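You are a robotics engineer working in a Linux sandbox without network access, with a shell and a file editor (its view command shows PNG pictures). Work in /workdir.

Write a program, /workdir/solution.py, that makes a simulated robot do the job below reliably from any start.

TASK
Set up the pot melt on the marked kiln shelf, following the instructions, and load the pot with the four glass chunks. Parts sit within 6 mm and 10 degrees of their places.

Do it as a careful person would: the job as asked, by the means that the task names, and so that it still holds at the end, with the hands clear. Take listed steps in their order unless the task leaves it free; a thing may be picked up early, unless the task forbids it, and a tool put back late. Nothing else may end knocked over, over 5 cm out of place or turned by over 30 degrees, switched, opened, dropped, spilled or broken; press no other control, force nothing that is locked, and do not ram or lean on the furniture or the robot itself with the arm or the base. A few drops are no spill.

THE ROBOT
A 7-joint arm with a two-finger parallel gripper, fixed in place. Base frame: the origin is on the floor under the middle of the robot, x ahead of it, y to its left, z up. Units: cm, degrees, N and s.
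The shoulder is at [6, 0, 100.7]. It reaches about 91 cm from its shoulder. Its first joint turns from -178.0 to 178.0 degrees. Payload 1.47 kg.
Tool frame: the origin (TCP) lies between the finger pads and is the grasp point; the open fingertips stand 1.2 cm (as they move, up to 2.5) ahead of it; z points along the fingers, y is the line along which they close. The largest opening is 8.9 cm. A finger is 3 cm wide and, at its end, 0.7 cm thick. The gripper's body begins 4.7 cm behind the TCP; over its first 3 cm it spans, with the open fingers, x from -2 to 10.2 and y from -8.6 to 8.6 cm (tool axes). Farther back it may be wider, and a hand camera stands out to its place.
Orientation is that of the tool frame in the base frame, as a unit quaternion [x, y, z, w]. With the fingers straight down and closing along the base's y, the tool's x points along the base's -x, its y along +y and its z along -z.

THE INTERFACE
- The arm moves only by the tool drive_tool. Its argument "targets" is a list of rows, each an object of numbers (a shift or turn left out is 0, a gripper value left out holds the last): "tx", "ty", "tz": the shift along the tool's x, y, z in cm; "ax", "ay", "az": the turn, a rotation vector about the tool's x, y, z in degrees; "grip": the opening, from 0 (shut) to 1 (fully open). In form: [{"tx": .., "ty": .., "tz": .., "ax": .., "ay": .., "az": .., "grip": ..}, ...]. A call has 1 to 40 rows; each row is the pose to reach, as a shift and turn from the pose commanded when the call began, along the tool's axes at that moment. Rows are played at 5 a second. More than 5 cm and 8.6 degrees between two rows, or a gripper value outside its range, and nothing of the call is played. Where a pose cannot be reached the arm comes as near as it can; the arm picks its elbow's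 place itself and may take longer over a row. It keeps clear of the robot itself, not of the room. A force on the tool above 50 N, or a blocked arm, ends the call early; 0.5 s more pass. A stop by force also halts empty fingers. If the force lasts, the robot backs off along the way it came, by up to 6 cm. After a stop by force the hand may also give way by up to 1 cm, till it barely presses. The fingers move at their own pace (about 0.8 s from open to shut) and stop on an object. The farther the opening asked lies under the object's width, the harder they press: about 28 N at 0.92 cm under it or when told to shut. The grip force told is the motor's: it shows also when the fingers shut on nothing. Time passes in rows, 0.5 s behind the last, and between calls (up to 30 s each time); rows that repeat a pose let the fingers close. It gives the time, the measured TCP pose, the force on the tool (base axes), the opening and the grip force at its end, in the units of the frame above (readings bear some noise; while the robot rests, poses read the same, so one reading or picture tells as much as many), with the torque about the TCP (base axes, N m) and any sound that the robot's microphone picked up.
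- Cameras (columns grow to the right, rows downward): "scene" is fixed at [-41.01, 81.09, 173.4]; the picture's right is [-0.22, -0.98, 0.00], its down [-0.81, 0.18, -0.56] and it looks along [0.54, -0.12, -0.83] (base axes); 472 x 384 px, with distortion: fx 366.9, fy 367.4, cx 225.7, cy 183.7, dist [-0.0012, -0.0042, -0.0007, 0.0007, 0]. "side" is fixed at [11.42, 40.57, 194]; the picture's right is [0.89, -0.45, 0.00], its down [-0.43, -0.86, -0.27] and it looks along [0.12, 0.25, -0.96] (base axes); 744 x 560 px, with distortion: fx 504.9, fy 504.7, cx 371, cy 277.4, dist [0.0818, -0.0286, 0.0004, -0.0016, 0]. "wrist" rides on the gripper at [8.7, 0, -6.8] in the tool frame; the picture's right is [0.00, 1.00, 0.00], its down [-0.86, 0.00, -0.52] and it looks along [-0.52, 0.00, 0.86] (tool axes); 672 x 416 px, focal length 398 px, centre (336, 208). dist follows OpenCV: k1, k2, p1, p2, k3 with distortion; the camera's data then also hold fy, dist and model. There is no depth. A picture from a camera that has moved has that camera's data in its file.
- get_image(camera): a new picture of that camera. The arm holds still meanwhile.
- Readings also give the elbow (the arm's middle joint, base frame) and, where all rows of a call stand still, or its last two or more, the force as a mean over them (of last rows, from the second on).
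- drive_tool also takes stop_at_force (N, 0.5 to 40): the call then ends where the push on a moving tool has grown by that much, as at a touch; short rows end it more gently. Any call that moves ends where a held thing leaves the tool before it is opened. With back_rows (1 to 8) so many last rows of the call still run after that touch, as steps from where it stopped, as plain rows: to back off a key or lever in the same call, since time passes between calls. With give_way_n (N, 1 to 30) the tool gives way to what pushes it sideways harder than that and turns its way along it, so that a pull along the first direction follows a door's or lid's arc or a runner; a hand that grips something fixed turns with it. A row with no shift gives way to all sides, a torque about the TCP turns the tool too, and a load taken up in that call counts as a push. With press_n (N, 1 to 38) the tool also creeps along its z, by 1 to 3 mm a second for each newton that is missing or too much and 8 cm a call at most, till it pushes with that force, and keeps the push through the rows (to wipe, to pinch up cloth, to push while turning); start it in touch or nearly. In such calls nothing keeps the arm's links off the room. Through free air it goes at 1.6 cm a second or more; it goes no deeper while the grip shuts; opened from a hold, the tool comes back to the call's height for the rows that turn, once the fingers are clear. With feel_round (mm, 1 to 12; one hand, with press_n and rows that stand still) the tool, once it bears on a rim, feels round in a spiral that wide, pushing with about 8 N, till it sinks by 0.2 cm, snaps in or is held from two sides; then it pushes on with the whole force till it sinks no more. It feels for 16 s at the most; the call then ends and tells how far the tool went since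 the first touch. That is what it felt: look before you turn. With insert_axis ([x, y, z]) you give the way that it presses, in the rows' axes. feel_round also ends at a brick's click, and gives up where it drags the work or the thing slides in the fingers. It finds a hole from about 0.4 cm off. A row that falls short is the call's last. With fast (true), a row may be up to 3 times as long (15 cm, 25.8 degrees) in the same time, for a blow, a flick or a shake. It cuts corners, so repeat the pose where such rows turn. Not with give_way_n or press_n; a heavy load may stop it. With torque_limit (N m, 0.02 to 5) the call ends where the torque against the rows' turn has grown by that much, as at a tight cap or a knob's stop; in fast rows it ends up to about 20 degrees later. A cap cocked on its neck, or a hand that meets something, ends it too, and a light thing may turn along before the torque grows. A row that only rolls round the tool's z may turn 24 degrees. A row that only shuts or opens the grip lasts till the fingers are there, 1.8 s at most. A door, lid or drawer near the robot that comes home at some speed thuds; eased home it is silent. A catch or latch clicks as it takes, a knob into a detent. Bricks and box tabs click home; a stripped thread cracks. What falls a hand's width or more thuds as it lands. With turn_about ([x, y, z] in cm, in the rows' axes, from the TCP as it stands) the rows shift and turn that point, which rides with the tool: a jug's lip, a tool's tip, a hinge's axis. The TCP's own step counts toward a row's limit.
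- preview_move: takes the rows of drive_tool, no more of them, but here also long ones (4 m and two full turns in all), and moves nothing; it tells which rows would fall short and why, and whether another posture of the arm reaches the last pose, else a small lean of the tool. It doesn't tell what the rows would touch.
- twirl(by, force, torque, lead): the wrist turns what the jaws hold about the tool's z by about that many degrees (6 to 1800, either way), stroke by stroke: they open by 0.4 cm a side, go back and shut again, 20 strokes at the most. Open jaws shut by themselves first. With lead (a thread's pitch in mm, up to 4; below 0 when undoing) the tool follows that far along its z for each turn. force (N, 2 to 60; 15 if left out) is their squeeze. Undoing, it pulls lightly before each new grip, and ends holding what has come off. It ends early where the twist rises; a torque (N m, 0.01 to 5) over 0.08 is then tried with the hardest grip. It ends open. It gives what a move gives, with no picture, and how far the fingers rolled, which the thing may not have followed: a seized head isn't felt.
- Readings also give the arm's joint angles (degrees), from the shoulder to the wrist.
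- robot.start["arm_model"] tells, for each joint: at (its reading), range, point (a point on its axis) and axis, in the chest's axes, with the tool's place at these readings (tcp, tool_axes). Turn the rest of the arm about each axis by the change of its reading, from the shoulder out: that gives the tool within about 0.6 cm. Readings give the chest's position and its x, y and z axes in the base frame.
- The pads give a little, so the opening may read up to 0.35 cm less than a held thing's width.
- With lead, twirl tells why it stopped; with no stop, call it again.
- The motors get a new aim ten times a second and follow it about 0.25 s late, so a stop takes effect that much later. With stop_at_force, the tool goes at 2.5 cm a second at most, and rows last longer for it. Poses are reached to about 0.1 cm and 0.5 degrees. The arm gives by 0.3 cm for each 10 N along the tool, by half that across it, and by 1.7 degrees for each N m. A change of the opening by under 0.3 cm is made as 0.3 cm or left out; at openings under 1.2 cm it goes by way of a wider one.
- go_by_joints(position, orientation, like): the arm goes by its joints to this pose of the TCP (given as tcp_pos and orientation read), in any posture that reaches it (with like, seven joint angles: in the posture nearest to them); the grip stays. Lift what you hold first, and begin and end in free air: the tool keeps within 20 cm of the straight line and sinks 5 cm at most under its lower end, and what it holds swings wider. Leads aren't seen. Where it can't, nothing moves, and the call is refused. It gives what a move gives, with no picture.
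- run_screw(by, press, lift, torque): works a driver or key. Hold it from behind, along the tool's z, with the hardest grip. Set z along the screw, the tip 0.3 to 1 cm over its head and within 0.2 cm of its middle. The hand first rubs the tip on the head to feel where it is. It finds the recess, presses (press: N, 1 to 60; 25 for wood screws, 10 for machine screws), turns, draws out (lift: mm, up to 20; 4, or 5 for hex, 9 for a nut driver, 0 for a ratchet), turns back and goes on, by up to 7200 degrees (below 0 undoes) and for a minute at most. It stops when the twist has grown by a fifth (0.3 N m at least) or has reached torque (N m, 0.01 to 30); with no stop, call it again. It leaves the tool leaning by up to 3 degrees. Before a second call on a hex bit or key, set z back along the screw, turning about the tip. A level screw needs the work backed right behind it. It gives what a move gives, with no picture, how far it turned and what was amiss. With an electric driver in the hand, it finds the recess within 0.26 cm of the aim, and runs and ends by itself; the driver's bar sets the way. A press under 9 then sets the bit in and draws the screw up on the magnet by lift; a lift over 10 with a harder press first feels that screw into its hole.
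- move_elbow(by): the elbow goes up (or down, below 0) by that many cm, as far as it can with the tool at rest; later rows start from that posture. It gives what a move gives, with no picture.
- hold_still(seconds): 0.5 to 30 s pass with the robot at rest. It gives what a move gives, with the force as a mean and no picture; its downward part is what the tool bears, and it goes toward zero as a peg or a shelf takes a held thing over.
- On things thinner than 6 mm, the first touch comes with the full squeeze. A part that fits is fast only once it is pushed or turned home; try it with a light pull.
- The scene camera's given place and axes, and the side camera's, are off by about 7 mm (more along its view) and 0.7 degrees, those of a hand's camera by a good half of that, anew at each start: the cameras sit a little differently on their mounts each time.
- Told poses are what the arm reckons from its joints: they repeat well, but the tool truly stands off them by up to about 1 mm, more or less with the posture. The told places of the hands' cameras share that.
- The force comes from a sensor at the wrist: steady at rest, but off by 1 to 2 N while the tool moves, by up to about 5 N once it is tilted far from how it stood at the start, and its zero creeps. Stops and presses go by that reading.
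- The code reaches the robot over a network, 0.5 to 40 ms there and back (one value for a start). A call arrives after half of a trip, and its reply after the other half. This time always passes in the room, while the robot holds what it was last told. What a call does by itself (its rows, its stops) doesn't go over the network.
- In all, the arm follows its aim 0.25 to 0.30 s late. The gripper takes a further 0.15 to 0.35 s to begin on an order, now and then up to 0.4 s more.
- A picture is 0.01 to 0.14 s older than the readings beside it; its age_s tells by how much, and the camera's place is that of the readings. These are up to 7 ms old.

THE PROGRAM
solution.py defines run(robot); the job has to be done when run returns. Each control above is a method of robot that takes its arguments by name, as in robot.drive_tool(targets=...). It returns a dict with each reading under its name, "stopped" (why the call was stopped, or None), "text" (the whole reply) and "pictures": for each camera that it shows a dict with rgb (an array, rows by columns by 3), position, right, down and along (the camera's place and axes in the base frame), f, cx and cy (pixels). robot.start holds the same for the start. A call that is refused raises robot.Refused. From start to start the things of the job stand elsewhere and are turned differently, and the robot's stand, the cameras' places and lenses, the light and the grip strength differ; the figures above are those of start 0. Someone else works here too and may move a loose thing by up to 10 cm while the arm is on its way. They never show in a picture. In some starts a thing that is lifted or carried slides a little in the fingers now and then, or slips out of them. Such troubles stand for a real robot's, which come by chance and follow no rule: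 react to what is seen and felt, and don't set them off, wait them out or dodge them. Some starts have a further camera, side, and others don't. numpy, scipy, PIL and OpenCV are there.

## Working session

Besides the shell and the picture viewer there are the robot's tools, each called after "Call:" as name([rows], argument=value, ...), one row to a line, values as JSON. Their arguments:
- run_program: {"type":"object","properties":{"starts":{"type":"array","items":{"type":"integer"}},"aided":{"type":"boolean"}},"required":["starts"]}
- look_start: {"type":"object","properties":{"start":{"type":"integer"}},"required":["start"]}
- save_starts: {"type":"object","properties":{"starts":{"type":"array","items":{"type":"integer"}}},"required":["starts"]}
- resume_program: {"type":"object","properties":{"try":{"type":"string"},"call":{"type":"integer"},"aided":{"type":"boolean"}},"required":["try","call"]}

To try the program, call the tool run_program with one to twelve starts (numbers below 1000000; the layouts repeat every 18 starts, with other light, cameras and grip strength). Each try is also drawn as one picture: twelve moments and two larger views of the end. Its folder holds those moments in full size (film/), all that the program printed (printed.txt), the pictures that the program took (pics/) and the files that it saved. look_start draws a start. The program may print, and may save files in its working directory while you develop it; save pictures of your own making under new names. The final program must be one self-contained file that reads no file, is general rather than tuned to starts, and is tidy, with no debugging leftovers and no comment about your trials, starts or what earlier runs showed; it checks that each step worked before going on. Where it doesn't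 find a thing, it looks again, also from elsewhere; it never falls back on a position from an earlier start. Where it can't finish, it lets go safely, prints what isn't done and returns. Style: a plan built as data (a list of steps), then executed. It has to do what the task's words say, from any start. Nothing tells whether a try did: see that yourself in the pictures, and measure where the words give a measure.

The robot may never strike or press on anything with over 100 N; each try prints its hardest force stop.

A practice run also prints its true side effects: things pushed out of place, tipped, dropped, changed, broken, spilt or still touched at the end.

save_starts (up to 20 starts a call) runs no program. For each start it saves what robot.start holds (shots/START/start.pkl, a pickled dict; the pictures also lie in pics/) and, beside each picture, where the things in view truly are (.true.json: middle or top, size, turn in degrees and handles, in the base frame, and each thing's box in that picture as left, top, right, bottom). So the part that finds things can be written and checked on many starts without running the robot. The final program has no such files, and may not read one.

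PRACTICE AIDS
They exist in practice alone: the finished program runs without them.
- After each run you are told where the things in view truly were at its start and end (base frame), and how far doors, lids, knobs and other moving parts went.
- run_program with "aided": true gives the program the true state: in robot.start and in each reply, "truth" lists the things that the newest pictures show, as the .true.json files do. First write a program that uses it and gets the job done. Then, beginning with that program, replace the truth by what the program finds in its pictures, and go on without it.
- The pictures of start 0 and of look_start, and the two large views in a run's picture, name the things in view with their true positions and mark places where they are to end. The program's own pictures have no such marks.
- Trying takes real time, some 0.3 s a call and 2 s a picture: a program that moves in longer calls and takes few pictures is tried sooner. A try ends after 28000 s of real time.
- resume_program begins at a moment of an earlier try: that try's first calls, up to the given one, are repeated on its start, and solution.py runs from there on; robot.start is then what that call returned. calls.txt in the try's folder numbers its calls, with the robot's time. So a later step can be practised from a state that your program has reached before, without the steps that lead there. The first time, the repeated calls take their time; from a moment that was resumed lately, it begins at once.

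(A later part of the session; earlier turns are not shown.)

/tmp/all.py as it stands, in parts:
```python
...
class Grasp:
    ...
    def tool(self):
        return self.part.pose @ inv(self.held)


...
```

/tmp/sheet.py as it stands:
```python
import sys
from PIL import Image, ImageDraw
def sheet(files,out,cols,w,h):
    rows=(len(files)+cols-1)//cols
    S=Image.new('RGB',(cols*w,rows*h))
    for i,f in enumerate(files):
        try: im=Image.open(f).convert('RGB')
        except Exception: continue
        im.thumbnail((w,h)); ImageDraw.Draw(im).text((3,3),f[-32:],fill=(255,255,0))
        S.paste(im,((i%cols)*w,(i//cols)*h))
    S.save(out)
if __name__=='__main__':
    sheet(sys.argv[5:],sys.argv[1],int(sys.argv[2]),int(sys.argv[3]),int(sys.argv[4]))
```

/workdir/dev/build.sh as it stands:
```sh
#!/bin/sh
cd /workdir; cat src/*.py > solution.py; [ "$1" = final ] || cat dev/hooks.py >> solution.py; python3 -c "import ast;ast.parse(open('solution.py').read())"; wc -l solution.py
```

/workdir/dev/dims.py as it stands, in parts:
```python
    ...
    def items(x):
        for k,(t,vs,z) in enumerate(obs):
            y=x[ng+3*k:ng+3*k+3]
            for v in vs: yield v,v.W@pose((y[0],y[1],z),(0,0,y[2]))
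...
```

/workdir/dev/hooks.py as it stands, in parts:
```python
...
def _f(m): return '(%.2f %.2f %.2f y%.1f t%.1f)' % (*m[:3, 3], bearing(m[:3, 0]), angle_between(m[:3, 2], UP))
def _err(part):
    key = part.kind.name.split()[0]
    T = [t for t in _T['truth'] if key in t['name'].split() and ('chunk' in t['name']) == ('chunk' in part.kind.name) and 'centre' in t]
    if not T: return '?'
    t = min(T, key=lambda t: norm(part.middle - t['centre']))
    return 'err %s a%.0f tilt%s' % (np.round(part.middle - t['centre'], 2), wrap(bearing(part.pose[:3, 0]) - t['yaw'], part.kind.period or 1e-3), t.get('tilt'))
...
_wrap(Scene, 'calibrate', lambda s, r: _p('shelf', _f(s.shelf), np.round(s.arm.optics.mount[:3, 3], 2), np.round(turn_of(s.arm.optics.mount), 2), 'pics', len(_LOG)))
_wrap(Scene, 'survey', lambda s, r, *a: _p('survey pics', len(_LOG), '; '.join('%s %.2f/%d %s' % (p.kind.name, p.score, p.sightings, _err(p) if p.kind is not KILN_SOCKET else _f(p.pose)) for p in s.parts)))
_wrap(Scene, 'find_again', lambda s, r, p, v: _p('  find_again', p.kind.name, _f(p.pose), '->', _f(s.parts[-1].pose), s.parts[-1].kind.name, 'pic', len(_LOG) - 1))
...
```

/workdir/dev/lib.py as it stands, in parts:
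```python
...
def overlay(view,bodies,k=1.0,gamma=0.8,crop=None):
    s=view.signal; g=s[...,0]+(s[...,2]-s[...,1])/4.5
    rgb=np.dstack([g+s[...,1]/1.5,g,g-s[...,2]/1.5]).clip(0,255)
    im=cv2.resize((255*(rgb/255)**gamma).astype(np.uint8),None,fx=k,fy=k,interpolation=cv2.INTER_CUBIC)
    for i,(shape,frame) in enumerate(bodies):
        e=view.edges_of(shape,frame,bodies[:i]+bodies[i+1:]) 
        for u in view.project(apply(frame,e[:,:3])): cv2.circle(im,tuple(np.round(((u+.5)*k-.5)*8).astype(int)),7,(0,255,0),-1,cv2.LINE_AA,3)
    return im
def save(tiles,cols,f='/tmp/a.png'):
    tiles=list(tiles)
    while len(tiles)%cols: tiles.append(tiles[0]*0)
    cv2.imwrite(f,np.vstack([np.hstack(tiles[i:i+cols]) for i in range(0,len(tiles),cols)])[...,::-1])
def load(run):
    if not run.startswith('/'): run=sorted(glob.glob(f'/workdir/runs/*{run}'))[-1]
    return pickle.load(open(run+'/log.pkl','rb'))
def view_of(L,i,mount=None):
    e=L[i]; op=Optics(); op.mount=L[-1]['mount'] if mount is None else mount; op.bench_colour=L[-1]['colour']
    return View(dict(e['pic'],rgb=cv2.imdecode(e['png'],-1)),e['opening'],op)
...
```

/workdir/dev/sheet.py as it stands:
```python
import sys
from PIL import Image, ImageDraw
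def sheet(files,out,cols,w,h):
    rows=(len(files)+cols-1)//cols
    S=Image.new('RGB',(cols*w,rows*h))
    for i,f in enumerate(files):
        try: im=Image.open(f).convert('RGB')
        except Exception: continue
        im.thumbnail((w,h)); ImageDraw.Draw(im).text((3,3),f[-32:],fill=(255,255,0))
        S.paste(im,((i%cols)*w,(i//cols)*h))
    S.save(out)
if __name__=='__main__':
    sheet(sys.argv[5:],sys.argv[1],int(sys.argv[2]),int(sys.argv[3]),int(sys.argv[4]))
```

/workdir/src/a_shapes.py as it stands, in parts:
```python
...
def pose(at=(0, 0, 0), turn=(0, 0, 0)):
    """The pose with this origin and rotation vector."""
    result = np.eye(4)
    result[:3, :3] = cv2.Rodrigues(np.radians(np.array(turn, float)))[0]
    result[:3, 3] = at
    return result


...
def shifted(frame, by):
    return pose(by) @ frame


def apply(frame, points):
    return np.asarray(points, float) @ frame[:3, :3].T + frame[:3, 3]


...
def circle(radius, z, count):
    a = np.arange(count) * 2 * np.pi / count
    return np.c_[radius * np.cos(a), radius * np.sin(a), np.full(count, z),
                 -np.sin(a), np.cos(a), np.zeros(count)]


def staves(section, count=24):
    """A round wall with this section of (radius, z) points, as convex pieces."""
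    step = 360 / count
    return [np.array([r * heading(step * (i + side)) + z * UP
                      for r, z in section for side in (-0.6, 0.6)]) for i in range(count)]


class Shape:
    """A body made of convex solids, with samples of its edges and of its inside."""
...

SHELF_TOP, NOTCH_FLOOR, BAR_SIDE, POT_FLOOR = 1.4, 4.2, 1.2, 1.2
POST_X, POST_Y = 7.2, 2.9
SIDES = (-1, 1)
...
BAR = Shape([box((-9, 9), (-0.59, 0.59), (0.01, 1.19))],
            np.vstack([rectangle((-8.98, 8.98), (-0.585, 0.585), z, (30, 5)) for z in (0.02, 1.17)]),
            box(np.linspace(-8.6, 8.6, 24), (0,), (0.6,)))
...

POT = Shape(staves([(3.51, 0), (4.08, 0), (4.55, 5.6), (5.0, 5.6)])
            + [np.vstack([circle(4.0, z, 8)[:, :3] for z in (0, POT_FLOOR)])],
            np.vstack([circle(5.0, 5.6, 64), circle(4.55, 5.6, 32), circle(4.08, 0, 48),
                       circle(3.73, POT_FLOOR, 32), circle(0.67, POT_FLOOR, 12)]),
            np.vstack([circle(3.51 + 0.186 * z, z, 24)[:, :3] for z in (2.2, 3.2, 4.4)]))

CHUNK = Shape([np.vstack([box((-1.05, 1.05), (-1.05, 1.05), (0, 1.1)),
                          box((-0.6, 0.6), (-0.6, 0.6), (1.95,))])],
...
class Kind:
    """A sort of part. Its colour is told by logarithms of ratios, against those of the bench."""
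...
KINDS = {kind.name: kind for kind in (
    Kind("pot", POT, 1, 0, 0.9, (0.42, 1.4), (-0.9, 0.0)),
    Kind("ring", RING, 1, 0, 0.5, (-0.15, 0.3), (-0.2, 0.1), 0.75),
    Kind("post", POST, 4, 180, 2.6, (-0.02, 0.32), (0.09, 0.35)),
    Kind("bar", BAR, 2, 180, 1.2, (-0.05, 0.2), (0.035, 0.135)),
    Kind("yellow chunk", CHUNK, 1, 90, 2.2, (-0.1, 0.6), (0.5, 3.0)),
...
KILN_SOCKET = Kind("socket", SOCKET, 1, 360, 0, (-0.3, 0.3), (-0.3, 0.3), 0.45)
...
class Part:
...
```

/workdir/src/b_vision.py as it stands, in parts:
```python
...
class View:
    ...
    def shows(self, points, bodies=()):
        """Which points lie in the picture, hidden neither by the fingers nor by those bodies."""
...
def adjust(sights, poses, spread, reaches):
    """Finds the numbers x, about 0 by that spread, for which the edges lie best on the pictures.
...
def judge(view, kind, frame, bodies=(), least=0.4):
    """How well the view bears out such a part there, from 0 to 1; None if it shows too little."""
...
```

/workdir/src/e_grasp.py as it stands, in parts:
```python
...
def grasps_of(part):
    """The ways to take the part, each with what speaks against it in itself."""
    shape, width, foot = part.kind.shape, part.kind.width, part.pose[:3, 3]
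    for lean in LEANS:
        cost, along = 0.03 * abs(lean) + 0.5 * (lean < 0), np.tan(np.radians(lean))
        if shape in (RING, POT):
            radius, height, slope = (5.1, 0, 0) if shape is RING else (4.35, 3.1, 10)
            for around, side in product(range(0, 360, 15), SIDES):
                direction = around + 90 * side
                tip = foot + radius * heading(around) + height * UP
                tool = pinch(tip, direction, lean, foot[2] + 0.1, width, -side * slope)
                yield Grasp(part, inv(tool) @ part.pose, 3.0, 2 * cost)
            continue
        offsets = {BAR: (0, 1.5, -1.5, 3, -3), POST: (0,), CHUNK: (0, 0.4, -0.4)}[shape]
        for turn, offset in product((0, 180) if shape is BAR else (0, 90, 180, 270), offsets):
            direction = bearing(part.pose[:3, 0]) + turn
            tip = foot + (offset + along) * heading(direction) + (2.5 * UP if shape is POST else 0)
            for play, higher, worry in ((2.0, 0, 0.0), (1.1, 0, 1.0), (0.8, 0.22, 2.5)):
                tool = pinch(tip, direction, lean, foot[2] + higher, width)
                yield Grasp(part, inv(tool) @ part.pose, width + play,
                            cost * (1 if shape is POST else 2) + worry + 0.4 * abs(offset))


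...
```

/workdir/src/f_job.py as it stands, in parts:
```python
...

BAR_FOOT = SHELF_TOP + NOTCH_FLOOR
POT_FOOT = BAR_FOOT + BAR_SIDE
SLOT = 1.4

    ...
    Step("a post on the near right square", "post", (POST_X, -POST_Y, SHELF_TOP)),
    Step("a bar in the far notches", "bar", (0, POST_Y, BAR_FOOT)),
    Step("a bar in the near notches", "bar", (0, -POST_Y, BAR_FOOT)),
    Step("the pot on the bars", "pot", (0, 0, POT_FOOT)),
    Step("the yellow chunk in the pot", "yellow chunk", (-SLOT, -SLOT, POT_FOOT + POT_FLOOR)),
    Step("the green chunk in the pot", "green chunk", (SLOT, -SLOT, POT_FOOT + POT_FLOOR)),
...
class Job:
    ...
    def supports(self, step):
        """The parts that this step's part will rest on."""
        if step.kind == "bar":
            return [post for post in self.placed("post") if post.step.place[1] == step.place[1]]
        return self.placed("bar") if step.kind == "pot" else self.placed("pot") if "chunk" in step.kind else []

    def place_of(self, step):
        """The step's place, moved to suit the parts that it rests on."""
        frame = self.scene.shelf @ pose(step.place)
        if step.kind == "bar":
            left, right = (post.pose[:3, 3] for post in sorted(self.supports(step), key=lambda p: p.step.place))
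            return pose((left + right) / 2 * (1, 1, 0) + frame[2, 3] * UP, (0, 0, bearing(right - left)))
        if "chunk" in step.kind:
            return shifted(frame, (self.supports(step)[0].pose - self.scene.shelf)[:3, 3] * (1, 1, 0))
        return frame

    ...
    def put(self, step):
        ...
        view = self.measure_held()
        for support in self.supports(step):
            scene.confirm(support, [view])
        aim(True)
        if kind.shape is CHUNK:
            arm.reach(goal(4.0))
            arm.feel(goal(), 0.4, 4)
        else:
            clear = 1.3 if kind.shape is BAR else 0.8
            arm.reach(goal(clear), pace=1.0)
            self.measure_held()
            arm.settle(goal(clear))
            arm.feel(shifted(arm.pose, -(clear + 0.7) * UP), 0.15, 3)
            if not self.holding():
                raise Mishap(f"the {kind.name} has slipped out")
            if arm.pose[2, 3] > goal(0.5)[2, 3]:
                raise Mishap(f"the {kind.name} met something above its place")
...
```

```bash
cd /workdir && grep -A12 "the pot on the bars" runs/009_start7/trace.txt | head -16;  grep -A8 "the pot on the bars" runs/009_start0/trace.txt | head -10; cd dev; cat > dbg1.py <<'EOF'
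from lib import *
tiles=[]
for r in ('009_start0','009_start7'):
    L=load(r); I=[i for i,e in enumerate(L) if e['held'] and e['held'][0]=='pot']
    for i in [I[0]-1,I[0]]+([I[-1],I[-1]+1] if r[-1]=='7' else []):
        v=view_of(L,i); e=L[i]; print(i,e['opening'],[(t['centre'],t['tilt']) for t in e['truth'] if 'pot' in t['name']],v.tool[:3,3])
        tiles.append(overlay(v,[(POT,v.tool@e['held'][1])] if e['held'] else [],1,0.6))
save(tiles,2)
EOF
python3 dbg1.py
```

```text
[359] the pot on the bars cost 0.6 open 3.0 tilt 13 roll -40/-5 spare 4.7/15.1
[362]   aim pic 61 (72.93 21.04 68.55 y0.1 t0.0) err [ 0.13 -0.06  0.05] a-0 tilt0 q [  8  53  13  67   3  63 -45]
[367]   aim pic 62 (72.98 21.00 68.55 y0.1 t0.0) err [ 0.18 -0.1   0.05] a-0 tilt0 q [  8  59  12  67   3  56 -46]
[370]   held pic 63 sc 0.31 [-0.38  4.87  5.77] (72.98 21.11 70.61 y0.4 t0.2) err [ 0.49 -0.09  0.31] a-0 tilt18 open 0.83
[376]   held pic 64 sc 0.34 [-0.66  5.19  7.36] (51.63 40.37 76.70 y-9.0 t1.0) err [ 0.65 -0.09 -1.4 ] a0 tilt18 open 0.83
[377]   held pic 65 sc 0.36 [-0.71  5.23  7.36] (51.59 40.20 76.10 y-9.2 t0.7) err [ 0.6  -0.06 -1.4 ] a0 tilt19 open 0.83
[385]   release [ 0.   -0.01 -0.67] a 0.3 z 6.13 q [ 26  30  18 105   6  39 -14]
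[391]   !! check the pot is not seen in its place
[394] the pot on the bars cost 0.0 open 3.0 tilt 10 roll 0/0 spare 11.4/11.4
[439] survey pics 85 ring 0.82/2 err [ 0.19 -0.03  0.05] a-0 tilt0; post 0.66/2 err [ 0.2   0.01 -0.01] a-0 tilt0; post 0.78/3 err [ 0.12 -0.04 -0.01] a-0 tilt0; post 0.65/2 err [ 0.14  0.06 -0.01] a-0 tilt0; post 0.75/2 err [ 0.18 -0.01 -0.01] a-0 tilt0; bar 0.83/6 err [0.09 0.1  0.05] a0 tilt0; bar 0.80/4 err [ 0.23 -0.05  0.05] a-0 tilt0; yellow chunk 0.52/2 err [0.34 0.04 0.02] a-4 tilt0; green chunk 0.79/3 err [0.15 0.13 0.02] a-2 tilt0; blue chunk 0.77/3 err [0.22 0.17 0.02] a-8 tilt0; white chunk 0.61/3 err [ 0.11 -0.11  0.12] a-6 tilt0; socket 0.69/4 (46.05 59.81 68.55 y-44.8 t0.0)
[439]   find_again pot (51.54 40.36 75.35 y-8.9 t0.0) -> (46.05 59.81 68.55 y-44.8 t0.0) socket pic 84
[439]   !! aim_at the pot is not where it was
[472] survey pics 99 ring 0.82/2 err [ 0.19 -0.03  0.05] a-0 tilt0; post 0.66/2 err [ 0.2   0.01 -0.01] a-0 tilt0; post 0.78/3 err [ 0.12 -0.04 -0.01] a-0 tilt0; post 0.65/2 err [ 0.14  0.06 -0.01] a-0 tilt0; post 0.75/2 err [ 0.18 -0.01 -0.01] a-0 tilt0; bar 0.83/6 err [0.09 0.1  0.05] a0 tilt0; bar 0.80/4 err [ 0.23 -0.05  0.05] a-0 tilt0; yellow chunk 0.52/2 err [0.34 0.04 0.02] a-4 tilt0; green chunk 0.79/3 err [0.15 0.13 0.02] a-2 tilt0; blue chunk 0.77/3 err [0.22 0.17 0.02] a-8 tilt0; white chunk 0.61/3 err [ 0.11 -0.11  0.12] a-6 tilt0; socket 0.69/4 (46.05 59.81 68.55 y-44.8 t0.0)
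[472]   !! choose there is no way to take a pot
[505] survey pics 113 ring 0.82/2 err [ 0.19 -0.03  0.05] a-0 tilt0; post 0.66/2 err [ 0.2   0.01 -0.01] a-0 tilt0; post 0.78/3 err [ 0.12 -0.04 -0.01] a-0 tilt0; post 0.65/2 err [ 0.14  0.06 -0.01] a-0 tilt0; post 0.75/2 err [ 0.18 -0.01 -0.01] a-0 tilt0; bar 0.83/6 err [0.09 0.1  0.05] a0 tilt0; bar 0.80/4 err [ 0.23 -0.05  0.05] a-0 tilt0; yellow chunk 0.52/2 err [0.34 0.04 0.02] a-4 tilt0; green chunk 0.79/3 err [0.15 0.13 0.02] a-2 tilt0; blue chunk 0.77/3 err [0.22 0.17 0.02] a-8 tilt0; white chunk 0.61/3 err [ 0.11 -0.11  0.12] a-6 tilt0; socket 0.69/4 (46.05 59.81 68.55 y-44.8 t0.0)
[505]   !! choose there is no way to take a pot
[359] the pot on the bars cost 0.6 open 3.0 tilt 13 roll -33/0 spare 5.9/10.0
[362]   aim pic 61 (69.42 28.00 68.56 y0.1 t0.0) err [ 0.02 -0.1   0.06] a-0 tilt0 q [ 33  50 -16  71  28  62 -50]
[367]   aim pic 62 (69.45 28.00 68.56 y0.1 t0.0) err [ 0.05 -0.1   0.06] a0 tilt0 q [ 33  57 -16  71  31  57 -53]
[370]   held pic 63 sc 0.27 [-0.38  4.81  5.48] (69.37 28.10 70.88 y0.0 t1.5) err [ 0.48 -0.03  0.58] a0 tilt18 open 0.84
[375]   !! measure_held it can't be seen how the pot sits in the fingers
[383]    stopped: touch [-0.1, 0.8, -1.7]
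[383]   release [ 19.46 -21.27  -5.7 ] a 8.1 z -0.00 q [ 31  54 -14  72  31  58 -54]
[393] the pot on the bars cost 0.6 open 3.0 tilt 13 roll -33/0 spare 5.8/10.0
[402]   find_again pot (69.47 28.07 68.56 y0.1 t0.0) -> (68.31 28.56 68.56 y0.0 t0.0) pot pic 67
[402]   !! aim_at the pot is not where it was
62 2.96 [([69.4, 28.1, 71.3], 0)] [65.807 29.69  74.138]
63 0.84 [([68.9, 28.2, 73.1], 18)] [65.935 29.655 77.141]
62 2.96 [([72.8, 21.1, 71.3], 0)] [69.463 22.691 74.068]
63 0.83 [([72.5, 21.2, 73.1], 18)] [69.467 22.614 77.133]
65 0.83 [([51.0, 40.3, 80.3], 19)] [48.301 42.252 84.29 ]
66 6.48 [([50.4, 41.0, 77.5], 0)] [48.265 42.175 89.905]
```

View /tmp/a.png

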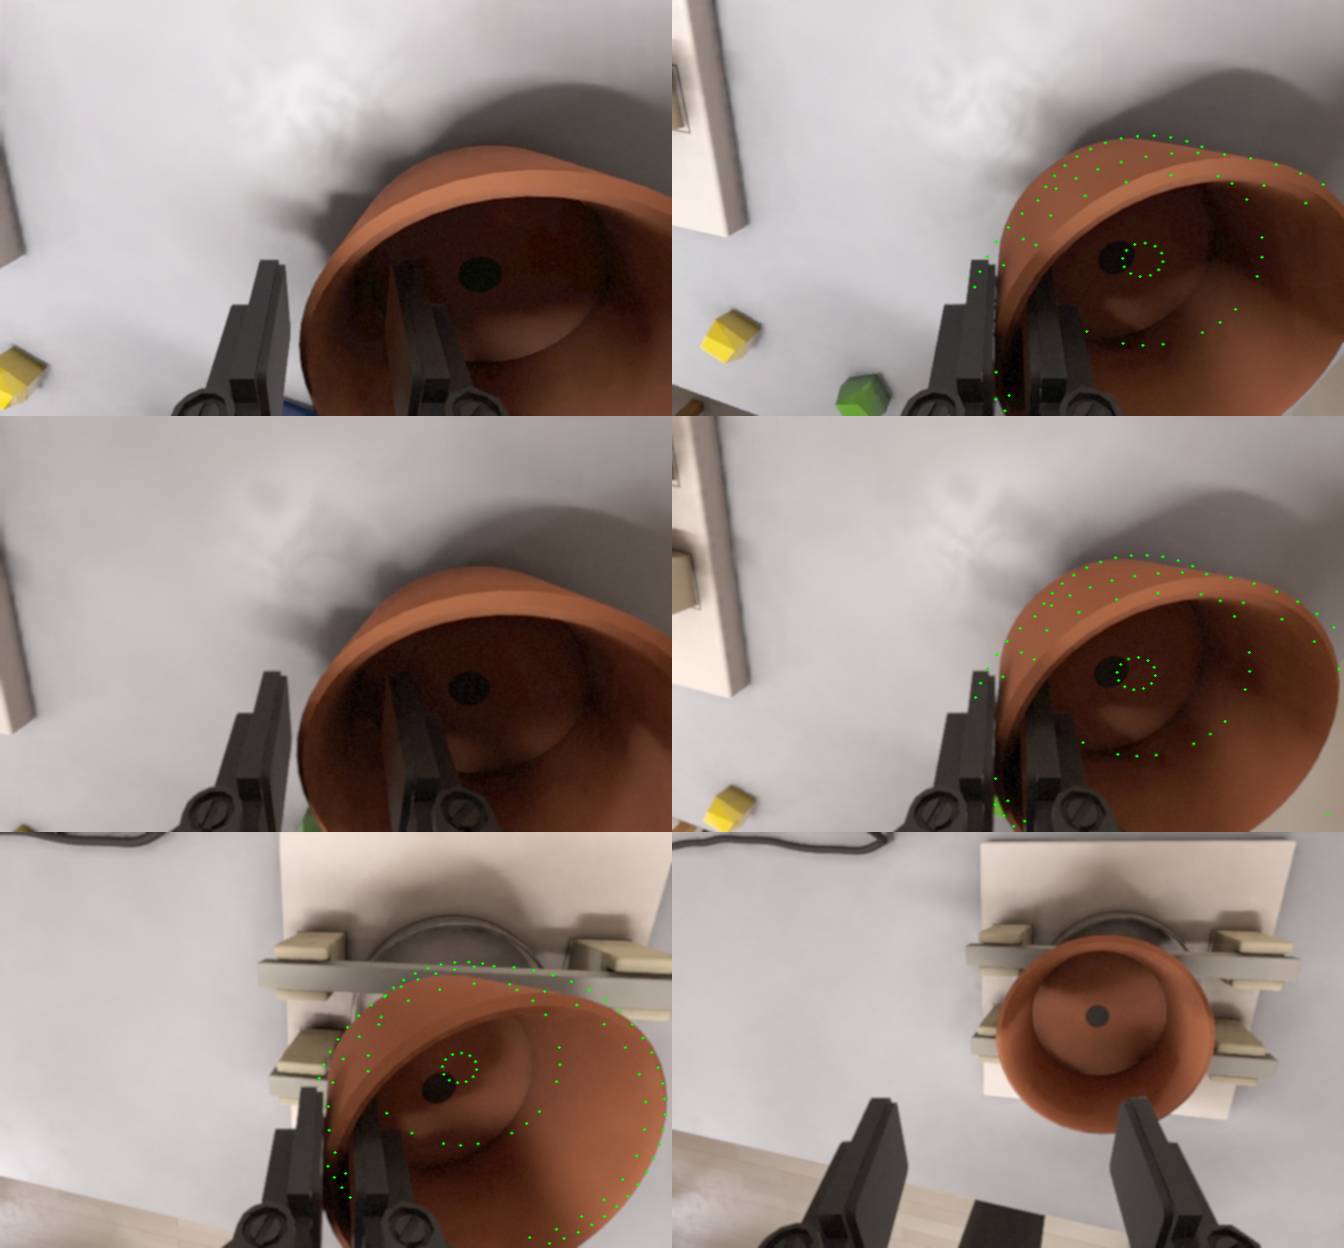

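```bash
cd /workdir && ls runs/003_start10 runs/003_start10/pics runs/004_start2/pics | head -70 | tr '\n' ' '; ls pics; python3 dev/sheet.py /tmp/a.png 5 336 208 runs/003_start10/pics/*wrist.png
```

```text
runs/003_start10: calls.txt card_l.pkl card_r.pkl chunks.pkl film film.png pics posts_b.pkl posts_c.pkl posts_top.pkl pot.pkl pot_top.pkl printed.txt ring.pkl s0.pkl scene1.pkl scene2.pkl shelf_b.pkl shelf_top.pkl side1.pkl side2.pkl solution.py  runs/003_start10/pics: 000_scene.json 000_scene.png 000_side.json 000_side.png 000_wrist.json 000_wrist.png 004_wrist.json 004_wrist.png 006_wrist.json 006_wrist.png 007_scene.json 007_scene.png 008_side.json 008_side.png 010_wrist.json 010_wrist.png 014_wrist.json 014_wrist.png 016_wrist.json 016_wrist.png 018_wrist.json 018_wrist.png 021_wrist.json 021_wrist.png 024_wrist.json 024_wrist.png 027_wrist.json 027_wrist.png 029_wrist.json 029_wrist.png 034_wrist.json 034_wrist.png 035_scene.json 035_scene.png 036_side.json 036_side.png 038_wrist.json 038_wrist.png  runs/004_start2/pics: 000_scene.json 000_scene.png 000_side.json 000_side.png 000_wrist.json 
```

View /tmp/a.png

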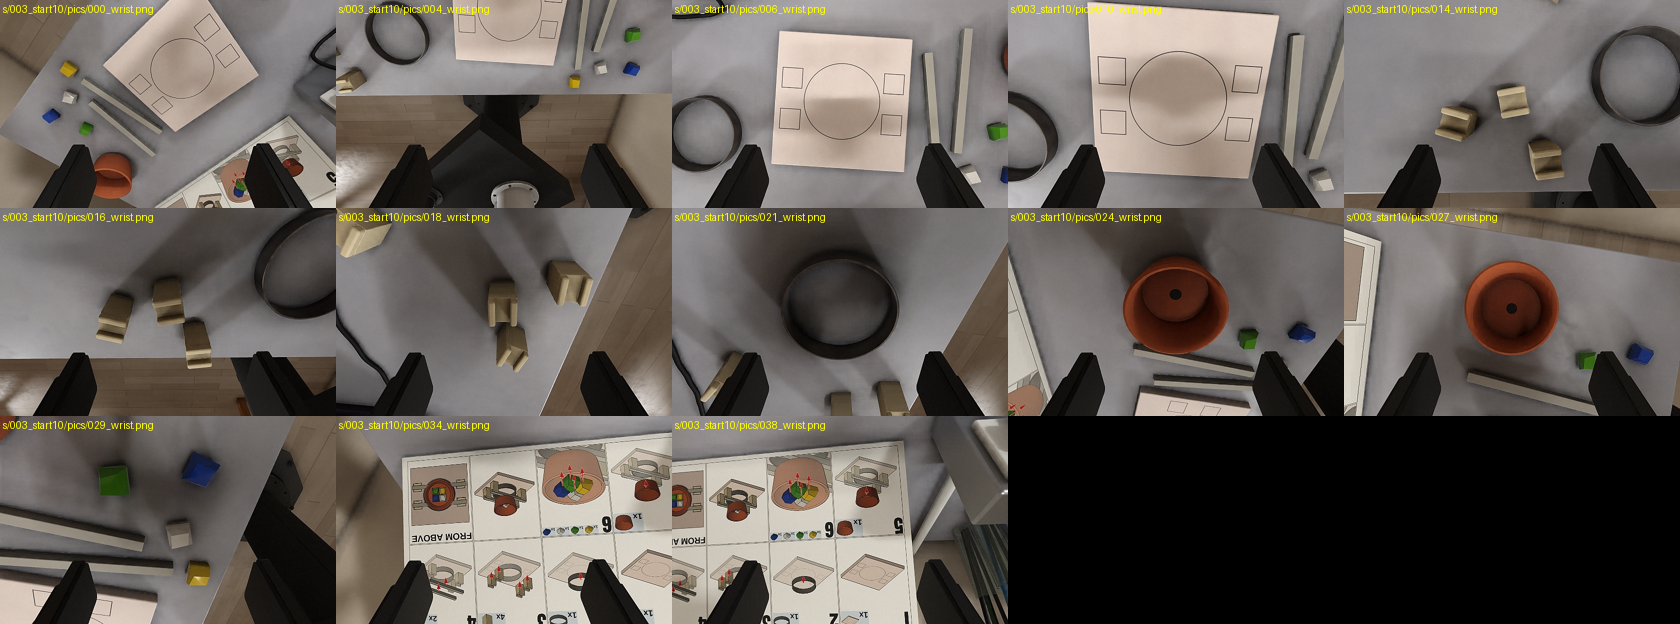

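```bash
cd /workdir && python3 -c "
import cv2
im=cv2.imread('runs/003_start10/pics/034_wrist.png'); im=cv2.rotate(im,cv2.ROTATE_180)[150:370,0:560]
cv2.imwrite('/tmp/a.png',cv2.resize(im,None,fx=3,fy=3,interpolation=cv2.INTER_CUBIC))"
```

```text
(no output)
```

View /tmp/a.png

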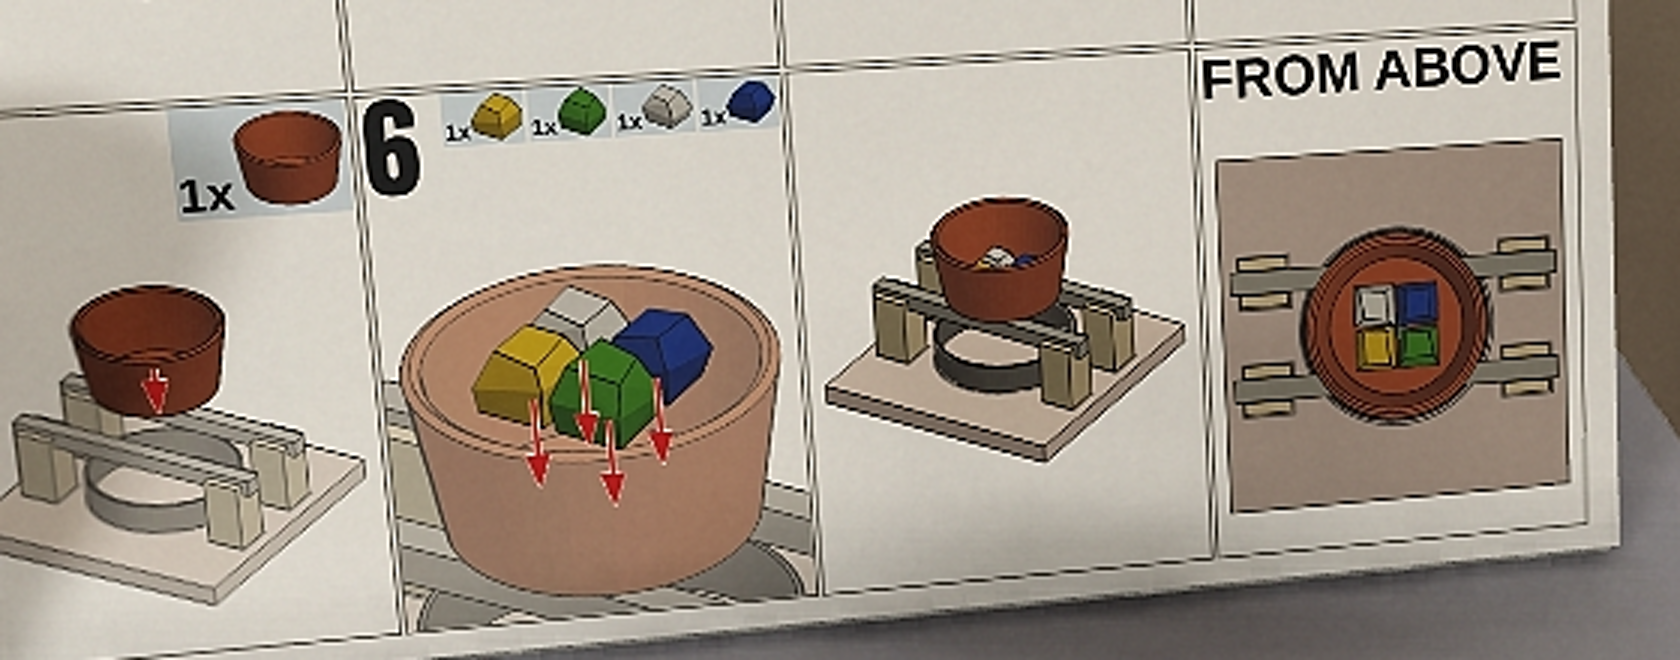

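```bash
cd /workdir/dev && cat > dbg1.py <<'EOF'
from lib import *
# fit radius/height of each circle of the pot over many views
rows={}
S=[]
for r in ('009_start0','009_start1','009_start4','009_start5','009_start6'):
    L=load(r); I=[i for i,e in enumerate(L) if e['held'] and e['held'][0]=='pot'][0]
    f=[p for n,p,s in L[I-1]['parts'] if n=='pot'][0]
    for i in list(range(5,11))+[I-3,I-2,I-1]:
        v=view_of(L,i)
        if judge(v,KINDS['pot'],f): S.append((v,f))
print(len(S))
for name,(r0,z0) in dict(rim=(5,5.6),inner=(4.55,5.6),foot=(4.1,.4),floor=(3.73,1.2),hole=(.67,1.2)).items():
    e0=circle(r0,z0,64); probe=Shape(POT.corners[None],e0)
    sights=[(v,e0[v.shows(apply(f,e0[:,:3]*(1.01 if name=='foot' else .99,)*1+ (0,0,.1)),[(POT,f)])],False) for v,f in S]
    def poses(x):
        M=np.diag([1+x[0]/r0,1+x[0]/r0,1,1.]); M[2,3]=x[1]
        return [inv(v.camera)@f@M for v,f in S]
    x=adjust(sights,poses,[1,1],(8,6,4,3,3)); print(name,r0+x[0],z0+x[1],sum(len(s[1]) for s in sights))
EOF
python3 dbg1.py
```

```text
30
rim 4.99978019526981 5.574998113173264 1599
inner 4.846613450494891 6.031501460027005 1623
foot 4.241500403598061 0.8095707747544572 301
floor 3.7382785030424226 1.1710046589533403 1492
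hole 0.6765973307152315 1.2107150996048144 1920
```

```bash
cd /workdir && python3 - <<'EOF'
s=open('src/a_shapes.py').read()
a=s.index("POT = Shape("); b=s.index("CHUNK = Shape(")
s=s[:a]+'''POT = Shape(staves([(3.62, POT_FOOT), (4.2, POT_FOOT), (4.55, 5.6), (5.0, 5.6)])
            + [np.vstack([circle(r, z, 8)[:, :3] for z in (bottom, POT_FLOOR)])
               for r, bottom in ((4.0, POT_FOOT), (2.1, 0))],
            np.vstack([circle(5.0, 5.6, 64), circle(4.55, 5.6, 32), circle(4.19, 0.68, 48),
                       circle(3.73, POT_FLOOR, 32), circle(0.67, POT_FLOOR, 12)]),
            np.vstack([circle(3.51 + 0.186 * z, z, 24)[:, :3] for z in (2.2, 3.2, 4.4)]))

'''+s[b:]
s=s.replace("SHELF_TOP, NOTCH_FLOOR, BAR_SIDE, POT_FLOOR = 1.4, 4.2, 1.2, 1.2\n","SHELF_TOP, NOTCH_FLOOR, BAR_SIDE = 1.4, 4.2, 1.2\nPOT_FOOT, POT_FLOOR = 0.6, 1.2  # the pot's narrow foot goes down between the bars\n")
s=s.replace('Kind("pot", POT, 1, 0, 0.9,','Kind("pot", POT, 1, 0, 0.8,')
open('src/a_shapes.py','w').write(s)
s=open('src/e_grasp.py').read()
s=s.replace("-side * slope","side * slope").replace("(4.35, 3.1, 10)","(4.25, 2.7, 9.5)")
open('src/e_grasp.py','w').write(s)
s=open('src/f_job.py').read()
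s=s.replace("POT_FOOT + POT_FLOOR","CHUNK_LEVEL").replace("(0, 0, POT_FOOT)","(0, 0, POT_LEVEL)").replace("BAR_FOOT)","BAR_LEVEL)")
s=s.replace('''BAR_FOOT = SHELF_TOP + NOTCH_FLOOR
POT_FOOT = BAR_FOOT + BAR_SIDE
SLOT = 1.4''','''BAR_LEVEL = SHELF_TOP + NOTCH_FLOOR
POT_LEVEL = BAR_LEVEL + BAR_SIDE - POT_FOOT
CHUNK_LEVEL = POT_LEVEL + POT_FLOOR
SLOT = 1.35''')
s=s.replace('''        if "chunk" in step.kind:
            return shifted(frame, (self''','''        if step.kind == "pot":
            across = np.mean([apply(inv(frame), bar.middle)[1] for bar in self.supports(step)])
            return frame @ pose((0, across, 0))
        if "chunk" in step.kind:
            return shifted(frame, (self''')
s=s.replace("clear = 1.3 if kind.shape is BAR else 0.8","clear = 1.3 if kind.shape in (BAR, POT) else 0.8")
open('src/f_job.py','w').write(s)
s=open('dev/hooks.py').read()
s=s.replace("'; '.join('%s %.2f/%d %s' % (p.kind.name, p.score, p.sightings, _err(p) if p.kind is not KILN_SOCKET else _f(p.pose)) for p in s.parts)","' '.join('%s %.2f/%d' % (p.kind.name[:4], p.score, p.sightings) for p in s.parts)")
open('dev/hooks.py','w').write(s)
EOF
dev/build.sh; cd dev; python3 - <<'EOF'
from lib import *
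p=Part(KINDS['pot'],np.eye(4)); g=next(grasps_of(p)); print(g.tool)
EOF
```

```text
1409 solution.py
[[ 0.    -0.986 -0.165  4.665]
 [-1.    -0.    -0.     0.   ]
 [ 0.     0.165 -0.986  5.182]
 [ 0.     0.     0.     1.   ]]
```

Call:
run_program(starts=[7,8], aided=true)

```text
start 7: the program ran to its end; ended at 505 s after 307 calls; force stops 0; side effects: none; picture: runs/010_start7/film.png
truly, at the start (base frame, cm): marked kiln shelf middle [51.4, 40.4, 69.2], turned -39.0 degrees; steel ring middle [28.5, 44.9, 69.6], turned -38.0 degrees; notched kiln post middle [17.5, 49.6, 71.0], turned -22.0 degrees; notched kiln post middle [14.1, 63.8, 71.0], turned -21.0 degrees; notched kiln post middle [27.7, 57.1, 71.0], turned -60.0 degrees; notched kiln post middle [24.8, 65.6, 71.0], turned -69.0 degrees; ceramic bar middle [59.6, 28.8, 69.1], turned 40.0 degrees; ceramic bar middle [62.9, 23.8, 69.1], turned 47.0 degrees; clay melt pot middle [72.8, 21.1, 71.3], turned -54.0 degrees; blue glass chunk middle [57.1, 11.1, 69.5], turned -76.0 degrees; white glass chunk middle [63.1, 8.8, 69.4], turned -28.0 degrees; green glass chunk middle [63.3, 15.8, 69.5], turned -46.0 degrees; yellow glass chunk middle [45.0, 20.5, 69.5], turned 30.0 degrees
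truly, at the end (base frame, cm): marked kiln shelf middle [51.4, 40.4, 69.2], turned -39.0 degrees; steel ring middle [51.4, 40.4, 71.0], turned -63.0 degrees; notched kiln post middle [47.7, 47.2, 72.4], turned -39.0 degrees; notched kiln post middle [44.0, 42.7, 72.4], turned -39.0 degrees; notched kiln post middle [58.9, 38.1, 72.4], turned -39.0 degrees; notched kiln post middle [55.1, 33.7, 72.4], turned -39.0 degrees; ceramic bar middle [49.6, 38.1, 74.7], turned -39.0 degrees; ceramic bar middle [53.2, 42.7, 74.7], turned -39.0 degrees; clay melt pot middle [51.4, 40.1, 77.5], turned -83.0 degrees; blue glass chunk middle [57.1, 11.1, 69.5], turned -76.0 degrees; white glass chunk middle [52.1, 42.1, 76.8], turned 50.0 degrees; green glass chunk middle [51.5, 38.7, 76.9], turned -133.0 degrees; yellow glass chunk middle [49.5, 39.9, 76.9], turned 46.0 degrees; glass kiln plug middle [45.9, 59.8, 79.5], turned -45.0 degrees; leaflet middle [76.4, 48.1, 81.8], turned -45.0 degrees; glass kiln cord middle [29.8, 69.2, 69.7]
truly, parts that move: program dial turns from 0 (shut) to 240 (open) degrees: 0 at the start, 0 to 0 on the way, 0 at the end; kiln power switch turns from 0 (shut) to 24 (open) degrees: 0 at the start, 0 to 0 on the way, 0 at the end
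Putting the white chunk in the pot: the white chunk is not seen in its place.
Putting the white chunk in the pot: there is no way to take a white chunk.
Putting the white chunk in the pot: there is no way to take a white chunk.
Putting the white chunk in the pot: there is no way to take a white chunk.
time 504.9 calls 213 pics 84 cpu 67

start 8: the program ran to its end; ended at 541 s after 327 calls; force stops 0; side effects: none; picture: runs/010_start8/film.png
truly, at the start (base frame, cm): marked kiln shelf middle [47.5, 44.5, 69.2], turned -47.0 degrees; steel ring middle [30.9, 54.7, 69.6], turned -40.0 degrees; notched kiln post middle [18.4, 55.5, 71.0], turned -29.0 degrees; notched kiln post middle [12.7, 59.0, 71.0], turned -52.0 degrees; notched kiln post middle [20.2, 62.1, 71.0], turned -15.0 degrees; notched kiln post middle [19.9, 70.2, 71.0], turned -78.0 degrees; ceramic bar middle [58.1, 37.8, 69.1], turned -134.0 degrees; ceramic bar middle [61.0, 34.7, 69.1], turned 52.0 degrees; clay melt pot middle [73.5, 27.5, 71.3], turned -82.0 degrees; blue glass chunk middle [63.5, 20.0, 69.5], turned -52.0 degrees; white glass chunk middle [54.3, 20.9, 69.4], turned -54.0 degrees; green glass chunk middle [59.7, 23.0, 69.5], turned -14.0 degrees; yellow glass chunk middle [49.9, 26.1, 69.5], turned 68.0 degrees; glass kiln plug middle [45.9, 66.8, 79.5], turned -45.0 degrees
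truly, at the end (base frame, cm): marked kiln shelf middle [47.5, 44.5, 69.2], turned -47.0 degrees; steel ring middle [47.5, 44.5, 71.0], turned -103.0 degrees; notched kiln post middle [54.6, 41.3, 72.4], turned -47.0 degrees; notched kiln post middle [17.7, 54.3, 69.8], turned -97.0 degrees; notched kiln post middle [44.8, 51.7, 72.4], turned -47.0 degrees; notched kiln post middle [40.5, 47.7, 72.4], turned 133.0 degrees; ceramic bar middle [58.1, 37.8, 69.1], turned -134.0 degrees; ceramic bar middle [61.0, 34.7, 69.1], turned 52.0 degrees; clay melt pot middle [73.5, 27.5, 71.3], turned -82.0 degrees; blue glass chunk middle [63.5, 20.0, 69.5], turned -52.0 degrees; white glass chunk middle [54.3, 20.9, 69.4], turned -54.0 degrees; green glass chunk middle [59.7, 23.0, 69.5], turned -14.0 degrees; yellow glass chunk middle [49.9, 26.1, 69.5], turned 68.0 degrees; glass kiln plug middle [45.9, 66.8, 79.5], turned -45.0 degrees; leaflet middle [77.6, 60.6, 81.8], turned -50.0 degrees
truly, parts that move: program dial turns from 0 (shut) to 240 (open) degrees: 0 at the start, 0 to 0 on the way, 0 at the end; kiln power switch turns from 0 (shut) to 24 (open) degrees: 0 at the start, 0 to 0 on the way, 0 at the end; kiln stop button slides from 0 (shut) to 3 (open) mm: -0 at the start, -0 to -0 on the way, -0 at the end
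Putting a post on the near left square: a move was stopped: stopped in row 4: the held thing left the tool; the commanded pose is now the measured one.
Putting a post on the near right square: there is no way to take a post.
Putting a post on the near right square: there is no way to take a post.
Putting a post on the near right square: there is no way to take a post.
Putting a post on the near right square: there is no way to take a post.
time 540.5 calls 190 pics 133 cpu 133
```

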